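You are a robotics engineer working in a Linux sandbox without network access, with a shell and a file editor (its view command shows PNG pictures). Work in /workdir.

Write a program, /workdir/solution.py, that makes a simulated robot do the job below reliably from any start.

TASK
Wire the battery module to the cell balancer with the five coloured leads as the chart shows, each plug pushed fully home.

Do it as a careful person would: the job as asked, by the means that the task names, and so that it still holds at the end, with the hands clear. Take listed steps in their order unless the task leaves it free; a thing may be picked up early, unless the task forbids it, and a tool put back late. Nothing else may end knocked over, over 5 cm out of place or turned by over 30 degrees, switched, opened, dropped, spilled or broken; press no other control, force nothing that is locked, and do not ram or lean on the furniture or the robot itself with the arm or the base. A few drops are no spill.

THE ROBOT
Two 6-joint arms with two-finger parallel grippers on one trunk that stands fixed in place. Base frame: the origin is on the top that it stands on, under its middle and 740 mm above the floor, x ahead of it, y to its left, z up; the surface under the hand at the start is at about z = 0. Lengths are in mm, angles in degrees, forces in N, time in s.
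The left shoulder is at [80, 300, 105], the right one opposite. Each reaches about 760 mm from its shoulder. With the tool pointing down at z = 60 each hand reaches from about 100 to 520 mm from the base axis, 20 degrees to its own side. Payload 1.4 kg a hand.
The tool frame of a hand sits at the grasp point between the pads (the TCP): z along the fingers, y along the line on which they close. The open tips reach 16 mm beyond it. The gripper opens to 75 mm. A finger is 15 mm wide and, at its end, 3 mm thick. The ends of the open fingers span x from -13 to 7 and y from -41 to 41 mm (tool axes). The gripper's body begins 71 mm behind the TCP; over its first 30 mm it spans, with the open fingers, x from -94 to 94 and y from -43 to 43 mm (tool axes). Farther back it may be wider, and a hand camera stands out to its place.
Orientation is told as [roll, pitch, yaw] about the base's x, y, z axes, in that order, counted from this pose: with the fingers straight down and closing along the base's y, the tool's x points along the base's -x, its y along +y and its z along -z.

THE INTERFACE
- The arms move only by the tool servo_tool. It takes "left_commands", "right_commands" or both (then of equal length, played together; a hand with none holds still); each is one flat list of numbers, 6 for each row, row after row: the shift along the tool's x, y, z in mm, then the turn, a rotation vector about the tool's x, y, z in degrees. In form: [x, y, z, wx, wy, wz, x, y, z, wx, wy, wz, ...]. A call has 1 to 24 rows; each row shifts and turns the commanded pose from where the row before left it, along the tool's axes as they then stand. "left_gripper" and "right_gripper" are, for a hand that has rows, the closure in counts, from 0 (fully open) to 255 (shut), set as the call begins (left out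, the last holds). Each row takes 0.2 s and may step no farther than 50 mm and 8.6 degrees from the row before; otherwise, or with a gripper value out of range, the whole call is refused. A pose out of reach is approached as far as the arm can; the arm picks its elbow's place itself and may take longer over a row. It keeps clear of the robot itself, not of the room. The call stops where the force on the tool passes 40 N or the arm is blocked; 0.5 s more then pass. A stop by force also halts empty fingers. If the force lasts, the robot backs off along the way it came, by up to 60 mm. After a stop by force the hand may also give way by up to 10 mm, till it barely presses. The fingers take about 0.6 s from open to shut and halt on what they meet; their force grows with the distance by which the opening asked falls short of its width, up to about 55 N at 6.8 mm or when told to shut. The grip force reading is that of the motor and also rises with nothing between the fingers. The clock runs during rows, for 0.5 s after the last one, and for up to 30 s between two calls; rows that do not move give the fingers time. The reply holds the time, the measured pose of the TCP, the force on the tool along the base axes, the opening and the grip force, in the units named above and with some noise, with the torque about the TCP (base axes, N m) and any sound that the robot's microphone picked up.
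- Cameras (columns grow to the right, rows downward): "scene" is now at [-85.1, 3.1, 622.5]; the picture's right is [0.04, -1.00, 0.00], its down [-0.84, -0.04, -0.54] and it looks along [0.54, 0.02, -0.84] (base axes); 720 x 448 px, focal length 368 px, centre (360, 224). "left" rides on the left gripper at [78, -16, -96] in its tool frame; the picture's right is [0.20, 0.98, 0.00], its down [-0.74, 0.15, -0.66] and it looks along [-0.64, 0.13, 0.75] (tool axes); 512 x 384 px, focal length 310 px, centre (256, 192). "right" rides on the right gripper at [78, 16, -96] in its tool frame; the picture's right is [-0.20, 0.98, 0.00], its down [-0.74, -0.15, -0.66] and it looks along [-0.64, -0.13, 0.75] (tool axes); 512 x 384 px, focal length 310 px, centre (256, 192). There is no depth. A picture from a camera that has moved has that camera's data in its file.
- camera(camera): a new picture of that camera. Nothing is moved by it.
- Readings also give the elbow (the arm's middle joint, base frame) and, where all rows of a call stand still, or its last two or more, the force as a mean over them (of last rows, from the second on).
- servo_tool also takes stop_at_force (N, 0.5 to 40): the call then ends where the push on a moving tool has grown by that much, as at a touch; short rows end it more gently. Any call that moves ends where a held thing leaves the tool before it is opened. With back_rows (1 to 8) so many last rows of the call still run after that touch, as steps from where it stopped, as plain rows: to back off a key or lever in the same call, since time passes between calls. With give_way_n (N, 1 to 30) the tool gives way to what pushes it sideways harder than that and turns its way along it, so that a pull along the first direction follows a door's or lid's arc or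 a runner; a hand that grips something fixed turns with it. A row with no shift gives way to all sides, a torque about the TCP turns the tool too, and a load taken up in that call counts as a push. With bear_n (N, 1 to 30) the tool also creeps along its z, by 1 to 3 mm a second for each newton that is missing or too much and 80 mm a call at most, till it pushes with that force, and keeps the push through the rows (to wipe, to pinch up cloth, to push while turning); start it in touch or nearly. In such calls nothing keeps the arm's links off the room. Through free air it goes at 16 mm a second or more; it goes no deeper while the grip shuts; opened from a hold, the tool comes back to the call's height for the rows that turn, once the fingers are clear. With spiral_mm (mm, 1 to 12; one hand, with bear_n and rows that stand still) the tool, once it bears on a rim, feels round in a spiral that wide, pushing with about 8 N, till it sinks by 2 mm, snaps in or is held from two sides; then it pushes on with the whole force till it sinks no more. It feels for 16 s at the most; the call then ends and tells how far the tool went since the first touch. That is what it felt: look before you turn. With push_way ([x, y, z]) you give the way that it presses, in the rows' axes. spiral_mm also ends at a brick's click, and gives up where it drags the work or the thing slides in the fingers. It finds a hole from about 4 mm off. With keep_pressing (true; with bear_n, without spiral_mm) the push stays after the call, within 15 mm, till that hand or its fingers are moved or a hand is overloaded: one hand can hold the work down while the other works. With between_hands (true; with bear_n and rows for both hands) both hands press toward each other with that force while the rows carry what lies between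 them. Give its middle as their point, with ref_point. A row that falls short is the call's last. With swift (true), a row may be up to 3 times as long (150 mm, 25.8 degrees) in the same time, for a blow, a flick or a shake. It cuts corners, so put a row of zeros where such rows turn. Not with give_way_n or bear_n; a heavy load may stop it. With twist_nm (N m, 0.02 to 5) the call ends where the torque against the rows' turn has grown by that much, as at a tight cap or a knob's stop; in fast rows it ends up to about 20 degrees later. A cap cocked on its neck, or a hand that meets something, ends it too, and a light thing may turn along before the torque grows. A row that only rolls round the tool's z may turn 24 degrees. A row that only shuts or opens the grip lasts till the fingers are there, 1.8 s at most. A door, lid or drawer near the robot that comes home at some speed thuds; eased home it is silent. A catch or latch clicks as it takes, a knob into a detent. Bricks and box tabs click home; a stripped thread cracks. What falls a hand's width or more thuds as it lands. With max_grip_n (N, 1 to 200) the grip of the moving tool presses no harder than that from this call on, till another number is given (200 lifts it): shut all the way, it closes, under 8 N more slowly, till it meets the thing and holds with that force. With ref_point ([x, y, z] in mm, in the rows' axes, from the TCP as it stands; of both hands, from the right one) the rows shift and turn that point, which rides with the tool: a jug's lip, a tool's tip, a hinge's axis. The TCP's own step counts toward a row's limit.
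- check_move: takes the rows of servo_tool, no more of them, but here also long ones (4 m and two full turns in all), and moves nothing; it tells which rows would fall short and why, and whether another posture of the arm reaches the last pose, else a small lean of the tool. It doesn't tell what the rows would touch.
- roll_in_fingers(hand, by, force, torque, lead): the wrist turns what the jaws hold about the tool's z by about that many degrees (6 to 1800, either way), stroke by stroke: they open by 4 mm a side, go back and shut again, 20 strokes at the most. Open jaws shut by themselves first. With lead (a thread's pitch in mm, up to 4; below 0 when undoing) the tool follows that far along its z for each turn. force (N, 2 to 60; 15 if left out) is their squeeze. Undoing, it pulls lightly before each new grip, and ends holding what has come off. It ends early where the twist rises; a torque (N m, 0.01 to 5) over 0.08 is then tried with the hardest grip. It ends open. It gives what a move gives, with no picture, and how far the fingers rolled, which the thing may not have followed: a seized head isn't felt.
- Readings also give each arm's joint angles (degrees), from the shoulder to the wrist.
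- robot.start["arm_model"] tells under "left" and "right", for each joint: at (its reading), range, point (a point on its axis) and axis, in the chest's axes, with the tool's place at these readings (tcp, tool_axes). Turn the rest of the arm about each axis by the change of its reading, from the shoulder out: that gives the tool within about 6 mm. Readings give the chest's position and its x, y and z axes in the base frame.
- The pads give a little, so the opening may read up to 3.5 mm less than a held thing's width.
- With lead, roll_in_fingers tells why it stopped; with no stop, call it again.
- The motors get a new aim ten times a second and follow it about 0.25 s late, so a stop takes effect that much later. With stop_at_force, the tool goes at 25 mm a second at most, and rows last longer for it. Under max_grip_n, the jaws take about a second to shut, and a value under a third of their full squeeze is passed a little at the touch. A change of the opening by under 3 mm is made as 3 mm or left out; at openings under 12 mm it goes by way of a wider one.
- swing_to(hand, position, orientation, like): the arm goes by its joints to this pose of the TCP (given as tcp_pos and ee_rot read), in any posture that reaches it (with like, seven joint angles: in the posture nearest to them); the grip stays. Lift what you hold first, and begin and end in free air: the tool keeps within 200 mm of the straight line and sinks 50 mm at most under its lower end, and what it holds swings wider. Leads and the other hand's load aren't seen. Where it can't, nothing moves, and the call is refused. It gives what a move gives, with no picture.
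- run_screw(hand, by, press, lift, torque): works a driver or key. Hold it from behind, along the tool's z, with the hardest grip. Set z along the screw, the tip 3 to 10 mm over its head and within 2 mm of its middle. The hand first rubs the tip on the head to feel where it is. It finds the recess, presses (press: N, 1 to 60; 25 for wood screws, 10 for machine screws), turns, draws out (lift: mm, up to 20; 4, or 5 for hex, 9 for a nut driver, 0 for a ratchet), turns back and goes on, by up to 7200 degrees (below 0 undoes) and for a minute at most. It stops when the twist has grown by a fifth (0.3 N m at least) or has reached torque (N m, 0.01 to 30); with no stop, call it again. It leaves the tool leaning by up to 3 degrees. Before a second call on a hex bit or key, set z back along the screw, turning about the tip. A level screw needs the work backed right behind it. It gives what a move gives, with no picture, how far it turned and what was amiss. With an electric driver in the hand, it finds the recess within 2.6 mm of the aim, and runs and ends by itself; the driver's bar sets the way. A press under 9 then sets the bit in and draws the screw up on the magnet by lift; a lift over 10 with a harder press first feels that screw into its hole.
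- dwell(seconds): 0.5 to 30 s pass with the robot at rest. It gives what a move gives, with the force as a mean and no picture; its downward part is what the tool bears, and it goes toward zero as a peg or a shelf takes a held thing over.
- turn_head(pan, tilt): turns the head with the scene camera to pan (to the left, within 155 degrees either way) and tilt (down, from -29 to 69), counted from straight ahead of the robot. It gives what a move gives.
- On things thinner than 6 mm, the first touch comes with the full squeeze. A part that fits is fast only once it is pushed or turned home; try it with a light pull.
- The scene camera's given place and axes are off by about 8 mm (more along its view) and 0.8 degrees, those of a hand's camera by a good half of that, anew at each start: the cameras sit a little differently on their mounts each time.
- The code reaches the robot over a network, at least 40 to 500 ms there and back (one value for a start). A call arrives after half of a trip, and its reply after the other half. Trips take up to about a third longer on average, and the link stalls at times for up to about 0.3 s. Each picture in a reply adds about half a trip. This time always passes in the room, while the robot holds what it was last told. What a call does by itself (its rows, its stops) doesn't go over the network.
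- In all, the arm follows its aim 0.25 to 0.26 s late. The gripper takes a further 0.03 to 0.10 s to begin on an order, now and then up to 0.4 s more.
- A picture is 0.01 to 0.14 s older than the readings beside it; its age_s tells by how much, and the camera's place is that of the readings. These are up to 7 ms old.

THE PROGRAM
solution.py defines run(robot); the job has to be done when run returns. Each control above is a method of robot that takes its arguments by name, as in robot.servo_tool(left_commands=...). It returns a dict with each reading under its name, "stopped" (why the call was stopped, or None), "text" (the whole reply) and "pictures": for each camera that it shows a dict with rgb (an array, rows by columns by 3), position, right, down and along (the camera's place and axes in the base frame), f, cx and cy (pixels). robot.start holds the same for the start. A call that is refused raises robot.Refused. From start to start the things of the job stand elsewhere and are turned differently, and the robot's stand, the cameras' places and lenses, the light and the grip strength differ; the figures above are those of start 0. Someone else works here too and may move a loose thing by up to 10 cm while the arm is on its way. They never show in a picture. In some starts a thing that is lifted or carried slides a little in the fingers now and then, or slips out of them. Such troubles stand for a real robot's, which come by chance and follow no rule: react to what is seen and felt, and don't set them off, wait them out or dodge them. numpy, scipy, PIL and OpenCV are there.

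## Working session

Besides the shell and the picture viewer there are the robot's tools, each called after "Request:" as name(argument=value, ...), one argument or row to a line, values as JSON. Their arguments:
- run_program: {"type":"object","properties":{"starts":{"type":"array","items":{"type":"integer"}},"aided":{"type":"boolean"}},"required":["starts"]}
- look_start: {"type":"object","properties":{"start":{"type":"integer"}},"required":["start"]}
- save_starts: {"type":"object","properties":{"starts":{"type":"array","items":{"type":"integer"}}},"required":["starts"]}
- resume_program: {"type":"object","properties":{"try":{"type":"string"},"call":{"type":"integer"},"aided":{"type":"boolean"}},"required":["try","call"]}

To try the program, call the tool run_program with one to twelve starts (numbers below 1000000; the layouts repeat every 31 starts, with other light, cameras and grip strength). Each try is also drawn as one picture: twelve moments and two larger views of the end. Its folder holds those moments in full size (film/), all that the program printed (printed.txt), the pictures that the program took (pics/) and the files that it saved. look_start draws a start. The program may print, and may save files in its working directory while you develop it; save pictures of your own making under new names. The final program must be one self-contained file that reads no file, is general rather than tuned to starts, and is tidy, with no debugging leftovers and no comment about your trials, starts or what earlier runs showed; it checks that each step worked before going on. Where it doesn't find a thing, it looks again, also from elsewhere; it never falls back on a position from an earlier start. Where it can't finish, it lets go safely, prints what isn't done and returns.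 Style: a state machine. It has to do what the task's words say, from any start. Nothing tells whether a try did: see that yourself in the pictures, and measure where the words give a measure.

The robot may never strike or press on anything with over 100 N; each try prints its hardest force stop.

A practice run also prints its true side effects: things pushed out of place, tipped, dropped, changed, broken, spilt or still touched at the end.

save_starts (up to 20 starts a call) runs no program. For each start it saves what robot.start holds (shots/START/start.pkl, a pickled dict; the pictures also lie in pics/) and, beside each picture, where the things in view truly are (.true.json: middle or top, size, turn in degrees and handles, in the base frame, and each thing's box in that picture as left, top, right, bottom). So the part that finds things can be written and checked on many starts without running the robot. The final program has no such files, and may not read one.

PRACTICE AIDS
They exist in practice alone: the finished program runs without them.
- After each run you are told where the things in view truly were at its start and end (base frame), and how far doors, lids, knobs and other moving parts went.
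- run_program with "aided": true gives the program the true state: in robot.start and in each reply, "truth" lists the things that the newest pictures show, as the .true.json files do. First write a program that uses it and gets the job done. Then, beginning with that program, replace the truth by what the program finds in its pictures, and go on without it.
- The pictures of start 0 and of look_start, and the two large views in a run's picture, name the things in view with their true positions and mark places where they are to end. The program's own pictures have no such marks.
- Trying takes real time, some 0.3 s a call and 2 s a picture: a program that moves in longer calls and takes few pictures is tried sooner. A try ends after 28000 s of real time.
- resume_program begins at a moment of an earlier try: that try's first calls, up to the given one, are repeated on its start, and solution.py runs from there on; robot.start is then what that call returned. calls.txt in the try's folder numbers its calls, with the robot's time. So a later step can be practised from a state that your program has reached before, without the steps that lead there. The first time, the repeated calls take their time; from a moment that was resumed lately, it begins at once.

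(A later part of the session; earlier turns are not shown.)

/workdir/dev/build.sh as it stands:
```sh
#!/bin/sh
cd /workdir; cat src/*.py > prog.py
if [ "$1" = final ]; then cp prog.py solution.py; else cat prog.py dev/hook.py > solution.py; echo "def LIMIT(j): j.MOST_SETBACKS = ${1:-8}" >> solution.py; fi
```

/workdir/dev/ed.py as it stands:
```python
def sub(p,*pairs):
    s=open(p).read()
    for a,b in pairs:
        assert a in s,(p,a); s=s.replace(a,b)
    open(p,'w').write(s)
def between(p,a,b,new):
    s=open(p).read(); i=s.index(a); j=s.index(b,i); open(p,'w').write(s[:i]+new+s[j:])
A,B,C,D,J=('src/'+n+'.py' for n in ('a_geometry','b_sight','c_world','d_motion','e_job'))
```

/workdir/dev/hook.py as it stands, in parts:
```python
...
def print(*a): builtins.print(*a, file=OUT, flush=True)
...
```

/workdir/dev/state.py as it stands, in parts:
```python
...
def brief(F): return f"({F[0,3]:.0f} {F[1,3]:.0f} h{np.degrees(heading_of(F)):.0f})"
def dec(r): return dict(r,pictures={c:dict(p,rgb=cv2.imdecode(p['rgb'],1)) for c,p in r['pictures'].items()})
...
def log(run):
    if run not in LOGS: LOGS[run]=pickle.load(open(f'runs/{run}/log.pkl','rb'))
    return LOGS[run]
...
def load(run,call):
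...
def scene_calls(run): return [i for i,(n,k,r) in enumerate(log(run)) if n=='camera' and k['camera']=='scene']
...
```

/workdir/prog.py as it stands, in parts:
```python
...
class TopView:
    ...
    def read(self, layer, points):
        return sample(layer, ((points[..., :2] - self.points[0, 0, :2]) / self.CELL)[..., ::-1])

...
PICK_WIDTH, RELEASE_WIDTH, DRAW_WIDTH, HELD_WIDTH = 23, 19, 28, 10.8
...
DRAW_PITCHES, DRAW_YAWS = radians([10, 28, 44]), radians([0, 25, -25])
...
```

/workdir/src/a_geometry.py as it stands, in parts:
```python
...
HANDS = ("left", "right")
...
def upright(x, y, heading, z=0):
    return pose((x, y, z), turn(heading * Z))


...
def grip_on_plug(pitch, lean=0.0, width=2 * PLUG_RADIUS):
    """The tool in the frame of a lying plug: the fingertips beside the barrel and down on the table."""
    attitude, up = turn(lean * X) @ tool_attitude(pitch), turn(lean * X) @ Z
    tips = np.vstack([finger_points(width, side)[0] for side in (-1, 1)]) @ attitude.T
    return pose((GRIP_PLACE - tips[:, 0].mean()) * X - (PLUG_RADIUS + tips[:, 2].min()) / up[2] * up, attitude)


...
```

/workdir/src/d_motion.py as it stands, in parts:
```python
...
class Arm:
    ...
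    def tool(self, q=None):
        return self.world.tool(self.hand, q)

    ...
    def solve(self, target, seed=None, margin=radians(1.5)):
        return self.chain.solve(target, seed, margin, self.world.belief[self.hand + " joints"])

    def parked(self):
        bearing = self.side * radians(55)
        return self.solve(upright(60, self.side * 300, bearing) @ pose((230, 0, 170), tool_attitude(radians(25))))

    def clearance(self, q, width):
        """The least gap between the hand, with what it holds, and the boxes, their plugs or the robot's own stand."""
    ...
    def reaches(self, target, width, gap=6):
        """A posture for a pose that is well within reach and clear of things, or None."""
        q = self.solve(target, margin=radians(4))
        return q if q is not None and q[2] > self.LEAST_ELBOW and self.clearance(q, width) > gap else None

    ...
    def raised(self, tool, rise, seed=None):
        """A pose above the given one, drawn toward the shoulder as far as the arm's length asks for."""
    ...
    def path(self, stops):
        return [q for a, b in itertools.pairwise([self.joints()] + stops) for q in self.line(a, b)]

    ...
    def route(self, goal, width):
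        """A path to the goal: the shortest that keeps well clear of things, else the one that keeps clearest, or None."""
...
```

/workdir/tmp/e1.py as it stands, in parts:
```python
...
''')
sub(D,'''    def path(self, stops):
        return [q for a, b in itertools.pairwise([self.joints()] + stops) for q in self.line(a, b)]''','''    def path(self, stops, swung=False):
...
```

```bash
cd /workdir && python3 - <<'E'
s=open('dev/ed.py').read()
s=s.replace("    s=open(p).read()\n    for a,b in pairs:","    s=open(p).read()\n    if isinstance(pairs[0],str): pairs=[pairs]\n    for a,b in pairs:")
open('dev/ed.py','w').write(s)
E
python3 tmp/e1.py; sh dev/build.sh 12; cat > tmp/t1.py <<'E'
import sys,time; sys.path.insert(0,'dev')
from state import *
for run in ('020_start2','020_start6'):
    L=log(run); c=scene_calls(run)[-1]; j=load(run,c); w=j.world; w.readings=dec(L[-1][2]); a=j.arms['right']
    t=time.time(); p=a.route(a.parked(),23); print(time.time()-t, p and np.array([a.clearance(q,23) for q in p]).round())
rng=np.random.default_rng(0); bad=0; n=0; slow=[]
while n<150:
    hand=HANDS[n%2]; a=j.arms[hand]
    T=upright(rng.uniform(40,420),rng.uniform(-450,450),rng.uniform(-np.pi,np.pi),6)@grip_on_plug(rng.choice(DRAW_PITCHES))
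    q=a.reaches(T,DRAW_WIDTH,10)
    if q is None: continue
    n+=1
    a.joints=lambda q=q:q
    q2=a.solve(a.raised(a.tool(q),95-T[2,3]),q,0)
    if q2 is None: print('noraise',hand,brief(T)); continue
    c1=min(a.clearance(s,23) for s in a.path([q2]))
    a.joints=lambda q=q2:q
    t=time.time(); p=a.route(a.parked(),23); slow.append(time.time()-t)
    m=p and round(min(a.clearance(s,23) for s in p))
    if p is None or m<5 or c1<5: print(hand,brief(T),np.degrees(q).round(),round(c1),m)
print(np.percentile(slow,[50,90,100]))
E
python3 tmp/t1.py | head -50
```

```text
3.9044337272644043 None
3.1172139644622803 None
right (159 66 h-170) [ 75.  26.  96.  51. 101.  62.] 19 None
right (179 -165 h-63) [ 23. -16. 148.  51.  48. -98.] 50 4
[0.2 0.5 2.2]Traceback (most recent call last):
  File "/workdir/tmp/e1.py", line 3, in <module>
    between(D,'    def line(self, a, b):','    def raised(self','''    def line(self, a, b, swung=False):
    ~~~~~~~^^^^^^^^^^^^^^^^^^^^^^^^^^^^^^^^^^^^^^^^^^^^^^^^^^^^^^^^^^^^^^^^^^^^^^^^^^^^^^^^^^^^^^^^^^^^^^
            """Joint angles that ease the tool from one posture to another, straight or swung round the shoulder."""
            ^^^^^^^^^^^^^^^^^^^^^^^^^^^^^^^^^^^^^^^^^^^^^^^^^^^^^^^^^^^^^^^^^^^^^^^^^^^^^^^^^^^^^^^^^^^^^^^^^^^^^^^^
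    ...<11 lines>...
    
    
    ''')
    ^^^^
  File "/workdir/dev/ed.py", line 8, in between
    s=open(p).read(); i=s.index(a); j=s.index(b,i); open(p,'w').write(s[:i]+new+s[j:])
                        ~~~~~~~^^^
ValueError: substring not found
```

```bash
cd /workdir && python3 - <<'E'
s=open('tmp/e1.py').read()
i=s.index("between(D"); j=s.index("sub(D,'''    def path")
exec(s[:i]+s[j:])
E
grep -n swung src/d_motion.py | cut -c1-150; sh dev/build.sh 12; python3 tmp/t1.py | head -50
```

```text
75:    def line(self, a, b, swung=False):
76:        """Joint angles that ease the tool from one posture to another, straight or swung round the shoulder."""
84:            place[:2] = self.tool(q)[:2, 3] - axis[:2] if swung else place[:2] * max(1, least / norm(place[:2]))
99:    def path(self, stops, swung=False):
100:        return [q for a, b in itertools.pairwise([self.joints()] + stops) for q in self.line(a, b, swung)]
117:        ways = [(out + home + 60 * swung, first + last, swung)
118:                for (out, first), (home, last), swung in itertools.product(*map(self.detours, ends), (False, True))]
119:        for _, stops, swung in sorted(ways, key=lambda way: way[0]):
120:            path = self.path(stops + [goal], swung)
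5.420569181442261 [13. 24. 35. 42. 45. 45. 45. 44. 44. 43. 43. 41. 40. 38. 37. 35. 34. 33. 32. 31. 28. 25. 22. 20. 19. 19. 20. 22. 24. 27. 31. 35. 38. 40. 43. 46. 48. 51. 53. 54. 55. 56. 45. 27. 18.]
1.2131435871124268 [ 8.  9. 11. 17. 25. 35. 40. 39. 39. 39. 35. 32. 28. 25. 23. 21. 20. 20. 21. 23. 26. 30. 34. 37. 40. 43. 46. 48. 51. 53. 55. 56. 56. 46. 27. 18.]
[0.2 0.4 2.2]
```

Request:
run_program(
  starts=[2,6,1,8,21,23],
  aided=true,
)

```text
start 2: the program ran to its end; ended at 660 s after 413 calls; force stops 0; side effects: none; picture: runs/021_start2/film.png
truly, at the start (base frame, mm): black balance lead middle [273.0, 57.0, 2.0]; black banana plug middle [380.0, 79.0, 6.0], turned -97.0 degrees; black banana plug middle [372.0, 10.0, 6.0], turned -97.0 degrees; white balance lead middle [248.0, -161.0, 2.0]; white banana plug middle [358.0, -160.0, 6.0], turned -108.0 degrees; white banana plug middle [336.0, -227.0, 6.0], turned -108.0 degrees; yellow balance lead middle [291.0, 280.0, 2.0]; yellow banana plug middle [400.0, 260.0, 6.0], turned -119.0 degrees; yellow banana plug middle [366.0, 199.0, 6.0], turned -119.0 degrees; blue balance lead middle [348.0, -304.0, 2.0]; blue banana plug middle [462.0, -313.0, 6.0], turned -122.0 degrees; blue banana plug middle [425.0, -372.0, 6.0], turned -122.0 degrees; red balance lead middle [230.0, -101.0, 4.0]; red banana plug middle [324.0, -42.0, 6.0], turned -77.0 degrees; red banana plug middle [339.0, -110.0, 6.0], turned -75.0 degrees; tapped module middle [524.0, 23.0, 57.0], turned -85.0 degrees
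truly, at the end (base frame, mm): black balance lead middle [335.0, -14.0, 19.0]; black banana plug middle [441.0, 83.0, 40.0], turned -85.0 degrees; black banana plug middle [410.0, -120.0, 40.0], turned -90.0 degrees; white balance lead middle [337.0, -46.0, 21.0]; white banana plug middle [444.0, 50.0, 40.0], turned -85.0 degrees; white banana plug middle [410.0, -154.0, 40.0], turned -90.0 degrees; yellow balance lead middle [352.0, -82.0, 33.0]; yellow banana plug middle [410.0, -188.0, 40.0], turned -91.0 degrees; yellow banana plug middle [447.0, 16.0, 40.0], turned -85.0 degrees; blue balance lead middle [348.0, -115.0, 36.0]; blue banana plug middle [410.0, -222.0, 40.0], turned -90.0 degrees; blue banana plug middle [450.0, -18.0, 40.0], turned -85.0 degrees; red balance lead middle [342.0, -146.0, 19.0]; red banana plug middle [453.0, -52.0, 40.0], turned -85.0 degrees; red banana plug middle [410.0, -256.0, 40.0], turned -90.0 degrees
seated 10 setbacks 2

start 6: the program ran to its end; ended at 686 s after 436 calls; force stops 0; side effects: none; picture: runs/021_start6/film.png
truly, at the start (base frame, mm): black balance lead middle [207.0, 124.0, 2.0]; black banana plug middle [317.0, 133.0, 6.0], turned -104.0 degrees; black banana plug middle [300.0, 65.0, 6.0], turned -104.0 degrees; white balance lead middle [232.0, -160.0, 2.0]; white banana plug middle [333.0, -116.0, 6.0], turned -86.0 degrees; white banana plug middle [338.0, -186.0, 6.0], turned -86.0 degrees; yellow balance lead middle [340.0, 255.0, 2.0]; yellow banana plug middle [418.0, 333.0, 6.0], turned -64.0 degrees; yellow banana plug middle [449.0, 270.0, 6.0], turned -64.0 degrees; blue balance lead middle [368.0, -277.0, 2.0]; blue banana plug middle [477.0, -287.0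, 6.0], turned -114.0 degrees; blue banana plug middle [449.0, -351.0, 6.0], turned -114.0 degrees; red balance lead middle [201.0, -24.0, 2.0]; red banana plug middle [299.0, 24.0, 6.0], turned -82.0 degrees; red banana plug middle [309.0, -45.0, 6.0], turned -82.0 degrees; tapped module middle [481.0, 81.0, 57.0], turned -92.0 degrees
truly, at the end (base frame, mm): black balance lead middle [321.0, 40.0, 19.0]; black banana plug middle [406.0, 151.0, 40.0], turned -91.0 degrees; black banana plug middle [410.0, -70.0, 40.0], turned -90.0 degrees; white balance lead middle [341.0, 0.0, 31.0]; white banana plug middle [410.0, -104.0, 40.0], turned -90.0 degrees; white banana plug middle [405.0, 117.0, 40.0], turned -91.0 degrees; yellow balance lead middle [328.0, -23.0, 31.0]; yellow banana plug middle [410.0, -138.0, 40.0], turned -91.0 degrees; yellow banana plug middle [404.0, 83.0, 40.0], turned -91.0 degrees; blue balance lead middle [329.0, -57.0, 30.0]; blue banana plug middle [410.0, -172.0, 40.0], turned -90.0 degrees; blue banana plug middle [403.0, 49.0, 40.0], turned -92.0 degrees; red balance lead middle [320.0, -96.0, 17.0]; red banana plug middle [402.0, 15.0, 40.0], turned -91.0 degrees; red banana plug middle [410.0, -206.0, 40.0], turned -90.0 degrees
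seated 10 setbacks 3

start 1: the program ran to its end; ended at 849 s after 524 calls; force stops 0; side effects: none; picture: runs/021_start1/film.png
truly, at the start (base frame, mm): black balance lead middle [250.0, 1.0, 2.0]; black banana plug middle [353.0, 39.0, 6.0], turned -88.0 degrees; black banana plug middle [355.0, -31.0, 6.0], turned -88.0 degrees; white balance lead middle [169.0, -165.0, 2.0]; white banana plug middle [260.0, -103.0, 6.0], turned -74.0 degrees; white banana plug middle [279.0, -170.0, 6.0], turned -74.0 degrees; yellow balance lead middle [350.0, 276.0, 2.0]; yellow banana plug middle [458.0, 298.0, 6.0], turned -97.0 degrees; yellow banana plug middle [449.0, 229.0, 6.0], turned -97.0 degrees; blue balance lead middle [324.0, -246.0, 2.0]; blue banana plug middle [428.0, -282.0, 6.0], turned -128.0 degrees; blue banana plug middle [385.0, -337.0, 6.0], turned -128.0 degrees; red balance lead middle [262.0, -121.0, 4.0]; red banana plug middle [358.0, -69.0, 6.0], turned -78.0 degrees; red banana plug middle [372.0, -138.0, 6.0], turned -78.0 degrees; tapped module middle [514.0, 79.0, 57.0], turned -89.0 degrees
truly, at the end (base frame, mm): black balance lead middle [336.0, 42.0, 18.0]; black banana plug middle [436.0, 147.0, 40.0], turned -89.0 degrees; black banana plug middle [410.0, -70.0, 40.0], turned -90.0 degrees; white balance lead middle [335.0, 8.0, 21.0]; white banana plug middle [437.0, 113.0, 40.0], turned -89.0 degrees; white banana plug middle [410.0, -104.0, 40.0], turned -90.0 degrees; yellow balance lead middle [346.0, -24.0, 32.0]; yellow banana plug middle [410.0, -138.0, 40.0], turned -91.0 degrees; yellow banana plug middle [437.0, 79.0, 40.0], turned -89.0 degrees; blue balance lead middle [335.0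, -57.0, 25.0]; blue banana plug middle [437.0, 45.0, 40.0], turned -89.0 degrees; blue banana plug middle [410.0, -172.0, 40.0], turned -90.0 degrees; red balance lead middle [335.0, -91.0, 22.0]; red banana plug middle [438.0, 11.0, 40.0], turned -89.0 degrees; red banana plug middle [410.0, -206.0, 40.0], turned -90.0 degrees
seated 10 setbacks 6

start 8: the program ran to its end; ended at 871 s after 464 calls; force stops 0; side effects: none; picture: runs/021_start8/film.png
truly, at the start (base frame, mm): black balance lead middle [215.0, 89.0, 3.0]; black banana plug middle [321.0, 120.0, 6.0], turned -92.0 degrees; black banana plug middle [318.0, 50.0, 6.0], turned -92.0 degrees; white balance lead middle [242.0, -174.0, 2.0]; white banana plug middle [333.0, -113.0, 6.0], turned -75.0 degrees; white banana plug middle [352.0, -180.0, 6.0], turned -75.0 degrees; yellow balance lead middle [220.0, 259.0, 2.0]; yellow banana plug middle [326.0, 230.0, 6.0], turned -124.0 degrees; yellow banana plug middle [287.0, 172.0, 6.0], turned -124.0 degrees; blue balance lead middle [380.0, -317.0, 2.0]; blue banana plug middle [474.0, -259.0, 6.0], turned -77.0 degrees; blue banana plug middle [489.0, -327.0, 6.0], turned -77.0 degrees; red balance lead middle [248.0, 46.0, 2.0]; red banana plug middle [351.0, 84.0, 6.0], turned -89.0 degrees; red banana plug middle [353.0, 14.0, 6.0], turned -89.0 degrees; tapped module middle [487.0, 87.0, 57.0], turned -84.0 degrees
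truly, at the end (base frame, mm): black balance lead middle [318.0, 35.0, 19.0]; black banana plug middle [404.0, 147.0, 40.0], turned -84.0 degrees; black banana plug middle [410.0, -70.0, 40.0], turned -90.0 degrees; white balance lead middle [334.0, -5.0, 30.0]; white banana plug middle [410.0, -104.0, 40.0], turned -90.0 degrees; white banana plug middle [407.0, 113.0, 40.0], turned -84.0 degrees; yellow balance lead middle [331.0, -29.0, 31.0]; yellow banana plug middle [410.0, -138.0, 40.0], turned -90.0 degrees; yellow banana plug middle [411.0, 79.0, 40.0], turned -84.0 degrees; blue balance lead middle [334.0, -60.0, 31.0]; blue banana plug middle [410.0, -172.0, 40.0], turned -90.0 degrees; blue banana plug middle [414.0, 46.0, 40.0], turned -84.0 degrees; red balance lead middle [325.0, -98.0, 19.0]; red banana plug middle [418.0, 12.0, 40.0], turned -84.0 degrees; red banana plug middle [410.0, -206.0, 40.0], turned -90.0 degrees
seated 10 setbacks 4

start 21: the program ran to its end; ended at 571 s after 370 calls; force stops 0; side effects: none; picture: runs/021_start21/film.png
truly, at the start (base frame, mm): black balance lead middle [240.0, -16.0, 2.0]; black banana plug middle [338.0, 34.0, 6.0], turned -82.0 degrees; black banana plug middle [348.0, -35.0, 6.0], turned -82.0 degrees; white balance lead middle [216.0, -233.0, 2.0]; white banana plug middle [325.0, -200.0, 6.0], turned -91.0 degrees; white banana plug middle [314.0, -269.0, 6.0], turned -91.0 degrees; yellow balance lead middle [212.0, 105.0, 2.0]; yellow banana plug middle [304.0, 166.0, 6.0], turned -75.0 degrees; yellow banana plug middle [322.0, 99.0, 6.0], turned -75.0 degrees; blue balance lead middle [288.0, -338.0, 2.0]; blue banana plug middle [394.0, -369.0, 6.0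], turned -125.0 degrees; blue banana plug middle [354.0, -427.0, 6.0], turned -125.0 degrees; red balance lead middle [267.0, -125.0, 2.0]; red banana plug middle [358.0, -74.0, 6.0], turned -79.0 degrees; red banana plug middle [381.0, -139.0, 6.0], turned -84.0 degrees; tapped module middle [501.0, -22.0, 57.0], turned -80.0 degrees
truly, at the end (base frame, mm): black balance lead middle [320.0, -73.0, 19.0]; black banana plug middle [414.0, 32.0, 40.0], turned -80.0 degrees; black banana plug middle [410.0, -170.0, 40.0], turned -90.0 degrees; white balance lead middle [323.0, -108.0, 22.0]; white banana plug middle [419.0, -2.0, 40.0], turned -80.0 degrees; white banana plug middle [410.0, -204.0, 40.0], turned -90.0 degrees; yellow balance lead middle [340.0, -137.0, 33.0]; yellow banana plug middle [410.0, -238.0, 40.0], turned -90.0 degrees; yellow banana plug middle [425.0, -35.0, 40.0], turned -80.0 degrees; blue balance lead middle [339.0, -169.0, 35.0]; blue banana plug middle [410.0, -272.0, 40.0], turned -90.0 degrees; blue banana plug middle [431.0, -69.0, 40.0], turned -80.0 degrees; red balance lead middle [332.0, -202.0, 19.0]; red banana plug middle [437.0, -102.0, 40.0], turned -80.0 degrees; red banana plug middle [410.0, -306.0, 40.0], turned -89.0 degrees
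seated 10 setbacks 1

start 23: the program ran to its end; ended at 844 s after 472 calls; force stops 0; side effects: none; picture: runs/021_start23/film.png
truly, at the start (base frame, mm): black balance lead middle [208.0, 103.0, 2.0]; black banana plug middle [315.0, 126.0, 6.0], turned -97.0 degrees; black banana plug middle [307.0, 56.0, 6.0], turned -97.0 degrees; white balance lead middle [252.0, -107.0, 2.0]; white banana plug middle [367.0, -113.0, 6.0], turned -120.0 degrees; white banana plug middle [331.0, -173.0, 6.0], turned -120.0 degrees; yellow balance lead middle [316.0, 229.0, 2.0]; yellow banana plug middle [414.0, 278.0, 6.0], turned -82.0 degrees; yellow banana plug middle [423.0, 209.0, 6.0], turned -82.0 degrees; blue balance lead middle [335.0, -301.0, 2.0]; blue banana plug middle [441.0, -269.0, 6.0], turned -92.0 degrees; blue banana plug middle [439.0, -339.0, 6.0], turned -92.0 degrees; red balance lead middle [203.0, -14.0, 2.0]; red banana plug middle [311.0, 8.0, 6.0], turned -97.0 degrees; red banana plug middle [302.0, -62.0, 6.0], turned -97.0 degrees; tapped module middle [498.0, 73.0, 57.0], turned -86.0 degrees
truly, at the end (base frame, mm): black balance lead middle [322.0, 33.0, 20.0]; black banana plug middle [416.0, 135.0, 40.0], turned -86.0 degrees; black banana plug middle [410.0, -70.0, 40.0], turned -90.0 degrees; white balance lead middle [347.0, -15.0, 34.0]; white banana plug middle [418.0, 101.0, 40.0], turned 97.0 degrees; white banana plug middle [410.0, -104.0, 40.0], turned 90.0 degrees; yellow balance lead middle [334.0, -31.0, 32.0]; yellow banana plug middle [410.0, -138.0, 40.0], turned -91.0 degrees; yellow banana plug middle [421.0, 67.0, 40.0], turned -86.0 degrees; blue balance lead middle [339.0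, -65.0, 34.0]; blue banana plug middle [410.0, -172.0, 40.0], turned -90.0 degrees; blue banana plug middle [423.0, 33.0, 40.0], turned -86.0 degrees; red balance lead middle [327.0, -102.0, 18.0]; red banana plug middle [426.0, -1.0, 40.0], turned -86.0 degrees; red banana plug middle [410.0, -206.0, 40.0], turned -90.0 degrees
seated 10 setbacks 5
```

```bash
cd /workdir && cp -r src tmp/src_021 && cat dev/sum.sh && sh dev/sum.sh 021 130 | grep -v 'TASK Plugg\|HIDDEN\|^All ten' | cut -c1-150
```

```text
#!/bin/sh
# short account of runs: tasks, setbacks, stops
for d in runs/$1*; do echo "##### $d"; grep -E "== TASK|== EXP|== HID|^[a-z_]+: |!!|Not done|All ten|END|Traceback|Error" $d/out.txt | cut -c1-${2:-150}; done
##### runs/021_start1
  == TASK Drawi red cover 0.0 (222 -83 6 h13) left DRAW to (186 53 6 h-37) cost 91
  == EXPECT (270 -41 6 h-48) (323 -119 6 h-51) [[0.0, -10.0, 0.0], [0.0, -10.0, 0.0]]
  == TASK Drawi white cover 0.0 (156 -129 6 h7) left DRAW to (216 93 6 h-61) cost 230
  == EXPECT (218 -40 6 h-89) (250 -94 6 h-15) [[0.0, -10.0, 0.0], [0.0, -10.0, 0.0]]
  == TASK Drawi blue cover 0.0 (250 -239 6 h-105) right DRAW to (180 -118 6 h-115) cost 81
  == EXPECT (283 -254 6 h-53) (317 -236 6 h-41) [[16.0, -0.0, 179.0], [16.0, -0.0, 179.0]]
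  == TASK Drawi blue cover 0.0 (203 -94 6 h25) right DRAW to (97 -122 6 h52) cost 85
  == EXPECT (264 -177 6 h-18) (246 -227 6 h-37) [[0.0, -10.0, 0.0], [0.0, -10.0, 0.0]]
  == TASK Drawi blue cover 0.0 (241 -162 6 h23) right DRAW to (198 -137 6 h-14) cost 35
  == EXPECT (243 -149 6 h-11) [[0.0, -10.0, 0.0], [0.0, -10.0, 0.0]]
  == TASK Drawi blue cover 0.0 (230 -123 6 h30) left DRAW to (217 -106 6 h82) cost 70
  == EXPECT (219 -90 6 h82) [[16.0, -0.0, 179.0], [16.0, -0.0, 179.0]]
gaps: module bla[-0.4 -0.3] red[-0.1 -0. ] whi[-0.3 -0.2] yel[-0.2 -0.2] blu[ 0.  -0.1]
gaps: balancer bla[-0.3 -0.3 -0.3] red[ 0.1 -0.2  0.2] whi[-0.7 -0.1 -0.1] yel[-0.3 -0.3 -0.2] blu[-0.2 -0.5 -0.2]
END t 849.4 cpu 64 setbacks 6
##### runs/021_start2
  == TASK Drawi white cover 0.0 (206 -192 6 h-34) right DRAW to (85 -122 6 h-44) cost 156
  == EXPECT (250 -190 6 h-23) (255 -153 6 h-11) [[0.0, -10.0, 0.0], [2.0, -10.0, 25.0]]
  == TASK Drawi blue cover 0.3 (282 -283 6 h-113) right DRAW to (212 -405 6 h-69) cost 95
  == EXPECT (389 -373 6 h4) (341 -323 6 h32) [[0.0, -10.0, 0.0], [0.0, -10.0, 0.0]]
gaps: module bla[-0.3] red[-0.2] whi[-0.3] yel[-0.2] blu[-0.2]
gaps: balancer bla[-0.3 -0.3 -0.2] red[ 0.2 -0.1  0.1] whi[-0.3 -0.2 -0.3] yel[ 0.  -0.2 -0. ] blu[ 0.1 -0.3 -0.2]
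END t 659.5 cpu 43 setbacks 2
##### runs/021_start21
  == TASK Drawi white cover 0.0 (170 -200 6 h57) left DRAW to (115 -104 6 h29) cost 112
  == EXPECT (270 -179 6 h-26) (243 -219 6 h-42) [[44.0, -0.0, 175.0], [44.0, -0.0, 175.0]]
gaps: module bla[-0.3] red[-0.1] whi[-0.3] yel[-0.2] blu[-0.3]
gaps: balancer bla[-0.3 -0.1 -0.3] red[ 0.  -0.2 -0.2] whi[-0.8 -0.3 -0.4] yel[ 0.  -0.2 -0.1] blu[-0.  -0.4 -0.3]
END t 571.4 cpu 34 setbacks 1
##### runs/021_start23
  == TASK Drawi white cover 0.0 (320 -318 6 h172) right DRAW to (250 -439 6 h166) cost 194
  == EXPECT (320 -289 6 h65) (362 -236 6 h61) [[16.0, -0.0, 179.0], [16.0, -0.0, 179.0]]
  == TASK Drawi white cover 0.0 (290 -440 6 h175) right DRAW to (277 -488 6 h168) cost 465
  == EXPECT (266 -323 6 h93) (342 -319 6 h69) [[16.0, -0.0, 179.0], [16.0, -0.0, 179.0]]
  == TASK Drawi white cover 0.0 (362 -370 6 h109) right DRAW to (292 -410 6 h45) cost 651
  == EXPECT (331 -370 6 h46) (254 -320 6 h98) [[16.0, -0.0, 179.0], [16.0, -0.0, 179.0]]
  == TASK Press white cover 1.0 (429 -103 40 h-0) left balancer lean 0 cost 0
gaps: module bla[-0.3 -0.1] red[-0.2 -0.1] whi[1.  1.2] yel[-0.2 -0.1] blu[-0.1  0. ]
gaps: balancer bla[ 0.  -0.1 -0. ] red[0.1 0.1 0.2] whi[-0.7 -0.1 -0. ] yel[ 0.3 -0.   0.3] blu[-0.  -0.1 -0. ]
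  == TASK Press white cover 1.0 (439 102 40 h4) right module lean 0 cost 0
gaps: module bla[-0.2 -0. ] red[-0.2 -0.1] whi[0.  0.1] yel[-0.1 -0.1] blu[-0.1 -0.2]
gaps: balancer bla[-0.1  0.1  0. ] red[0.1 0.1 0.2] whi[0.  0.2 0.1] yel[0.2 0.2 0.2] blu[-0.1 -0.1  0.1]
END t 844.3 cpu 112 setbacks 5
##### runs/021_start6
  == TASK Drawi white cover 0.0 (174 -140 6 h70) left DRAW to (64 -140 6 h67) cost 190
  == EXPECT (235 -129 6 h4) (243 -168 6 h-9) [[67.0, -0.0, 167.0], [59.0, -13.0, 145.0]]
  == TASK Drawi white cover 0.0 (228 -182 6 h0) right DRAW to (259 -195 6 h-49) cost 44
  == EXPECT (269 -207 6 h-49) (240 -128 6 h0) [[0.0, -10.0, 0.0], [0.0, -10.0, 0.0]]
  == TASK Drawi blue cover 0.0 (311 -297 6 h-59) right DRAW to (241 -418 6 h-15) cost 85
  == EXPECT (392 -360 6 h21) (400 -320 6 h32) [[0.0, -10.0, 0.0], [0.0, -10.0, 0.0]]
gaps: module bla[-0.4 -0.1  0.2] red[0.1 0.  0. ] whi[-0.3  0.   0. ] yel[-0.2 -0.   0. ] blu[-0.2 -0.1 -0.2]
gaps: balancer bla[-0.5 -0.2 -0.2] red[ 0.4  0.  -0. ] whi[-0.5 -0.5 -0.2] yel[ 0.1 -0.1  0. ] blu[-0.1 -0.3 -0.2]
END t 685.8 cpu 48 setbacks 3
##### runs/021_start8
  == TASK Drawi red cover 0.0 (180 17 6 h-59) right DRAW to (95 -130 6 h-22) cost 172
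  == EXPECT (234 -28 6 h36) (224 1 6 h45) [[16.0, -0.0, 179.0], [16.0, -0.0, 179.0]]
  == TASK Drawi red cover 0.0 (126 -17 6 h32) left DRAW to (139 -65 6 h64) cost 128
  == EXPECT (165 3 6 h59) (239 -23 6 h38) [[44.0, -0.0, 175.0], [44.0, -0.0, 175.0]]
  == TASK Drawi yellow cover 0.0 (153 241 6 h-51) right DRAW to (109 77 6 h13) cost 253
  == EXPECT (227 163 6 h36) (261 208 6 h41) [[67.0, -0.0, 167.0], [59.0, -13.0, 145.0]]
  == TASK Drawi blue cover 0.0 (314 -306 6 h93) right DRAW to (314 -476 6 h136) cost 96
  == EXPECT (419 -317 6 h56) (456 -345 6 h43) [[16.0, -0.0, 179.0], [16.0, -0.0, 179.0]]
gaps: module bla[-0.3 -0.  -0.1] red[ 0.1  0.  -0. ] whi[-0.1  0.   0. ] yel[-0.2 -0.1 -0.2] blu[-0.   0.   0.1]
gaps: balancer bla[-0. -0.  0.] red[0.3 0.4 0.3] whi[0.  0.2 0.2] yel[0.7 0.5 0.5] blu[ 0.  -0.1 -0.1]
END t 870.8 cpu 78 setbacks 4
```

```bash
cd /workdir && sh dev/sum.sh 021_start23 130 | grep -v gaps | cut -c1-130; python3 dev/film.py 021_start23
```

```text
##### runs/021_start23
  == TASK Plugg red cover 0.0 (324 4 6 h-7) left module lean 0 cost 0
  == TASK Plugg red cover 0.0 (326 -75 6 h-30) left balancer lean -15 cost 24
  == HIDDEN white (426 -112 6 h77)
  == TASK Plugg black cover 0.0 (330 126 6 h-7) left module lean 30 cost 8
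  == HIDDEN white (425 -113 6 h75)
  == TASK Plugg black cover 0.0 (324 47 6 h-30) left balancer lean 0 cost 1
  == HIDDEN white (426 -112 6 h77)
  == TASK Drawi white cover 0.0 (320 -318 6 h172) right DRAW to (250 -439 6 h166) cost 194
  == EXPECT (320 -289 6 h65) (362 -236 6 h61) [[16.0, -0.0, 179.0], [16.0, -0.0, 179.0]]
  == TASK Drawi white cover 0.0 (290 -440 6 h175) right DRAW to (277 -488 6 h168) cost 465
  == EXPECT (266 -323 6 h93) (342 -319 6 h69) [[16.0, -0.0, 179.0], [16.0, -0.0, 179.0]]
  == TASK Drawi white cover 0.0 (362 -370 6 h109) right DRAW to (292 -410 6 h45) cost 651
  == EXPECT (331 -370 6 h46) (254 -320 6 h98) [[16.0, -0.0, 179.0], [16.0, -0.0, 179.0]]
  == TASK Plugg white cover 0.0 (263 -319 6 h53) right balancer lean -30 cost 0
  == TASK Press white cover 1.0 (429 -103 40 h-0) left balancer lean 0 cost 0
  == TASK Plugg white cover 0.0 (312 -404 6 h-75) right module lean 0 cost -15
  == TASK Plugg yellow cover 0.0 (444 214 6 h7) left module lean 15 cost -4
  == TASK Plugg yellow cover 0.0 (429 283 6 h38) left balancer lean 0 cost -7
  == TASK Plugg blue cover 0.0 (425 -297 6 h23) right balancer lean 42 cost 45
  == TASK Plugg blue cover 0.0 (453 -335 6 h-23) right module lean -15 cost -5
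  == TASK Press white cover 1.0 (439 102 40 h4) right module lean 0 cost 0
All ten plugs are home.
END t 844.3 cpu 112 setbacks 5
```

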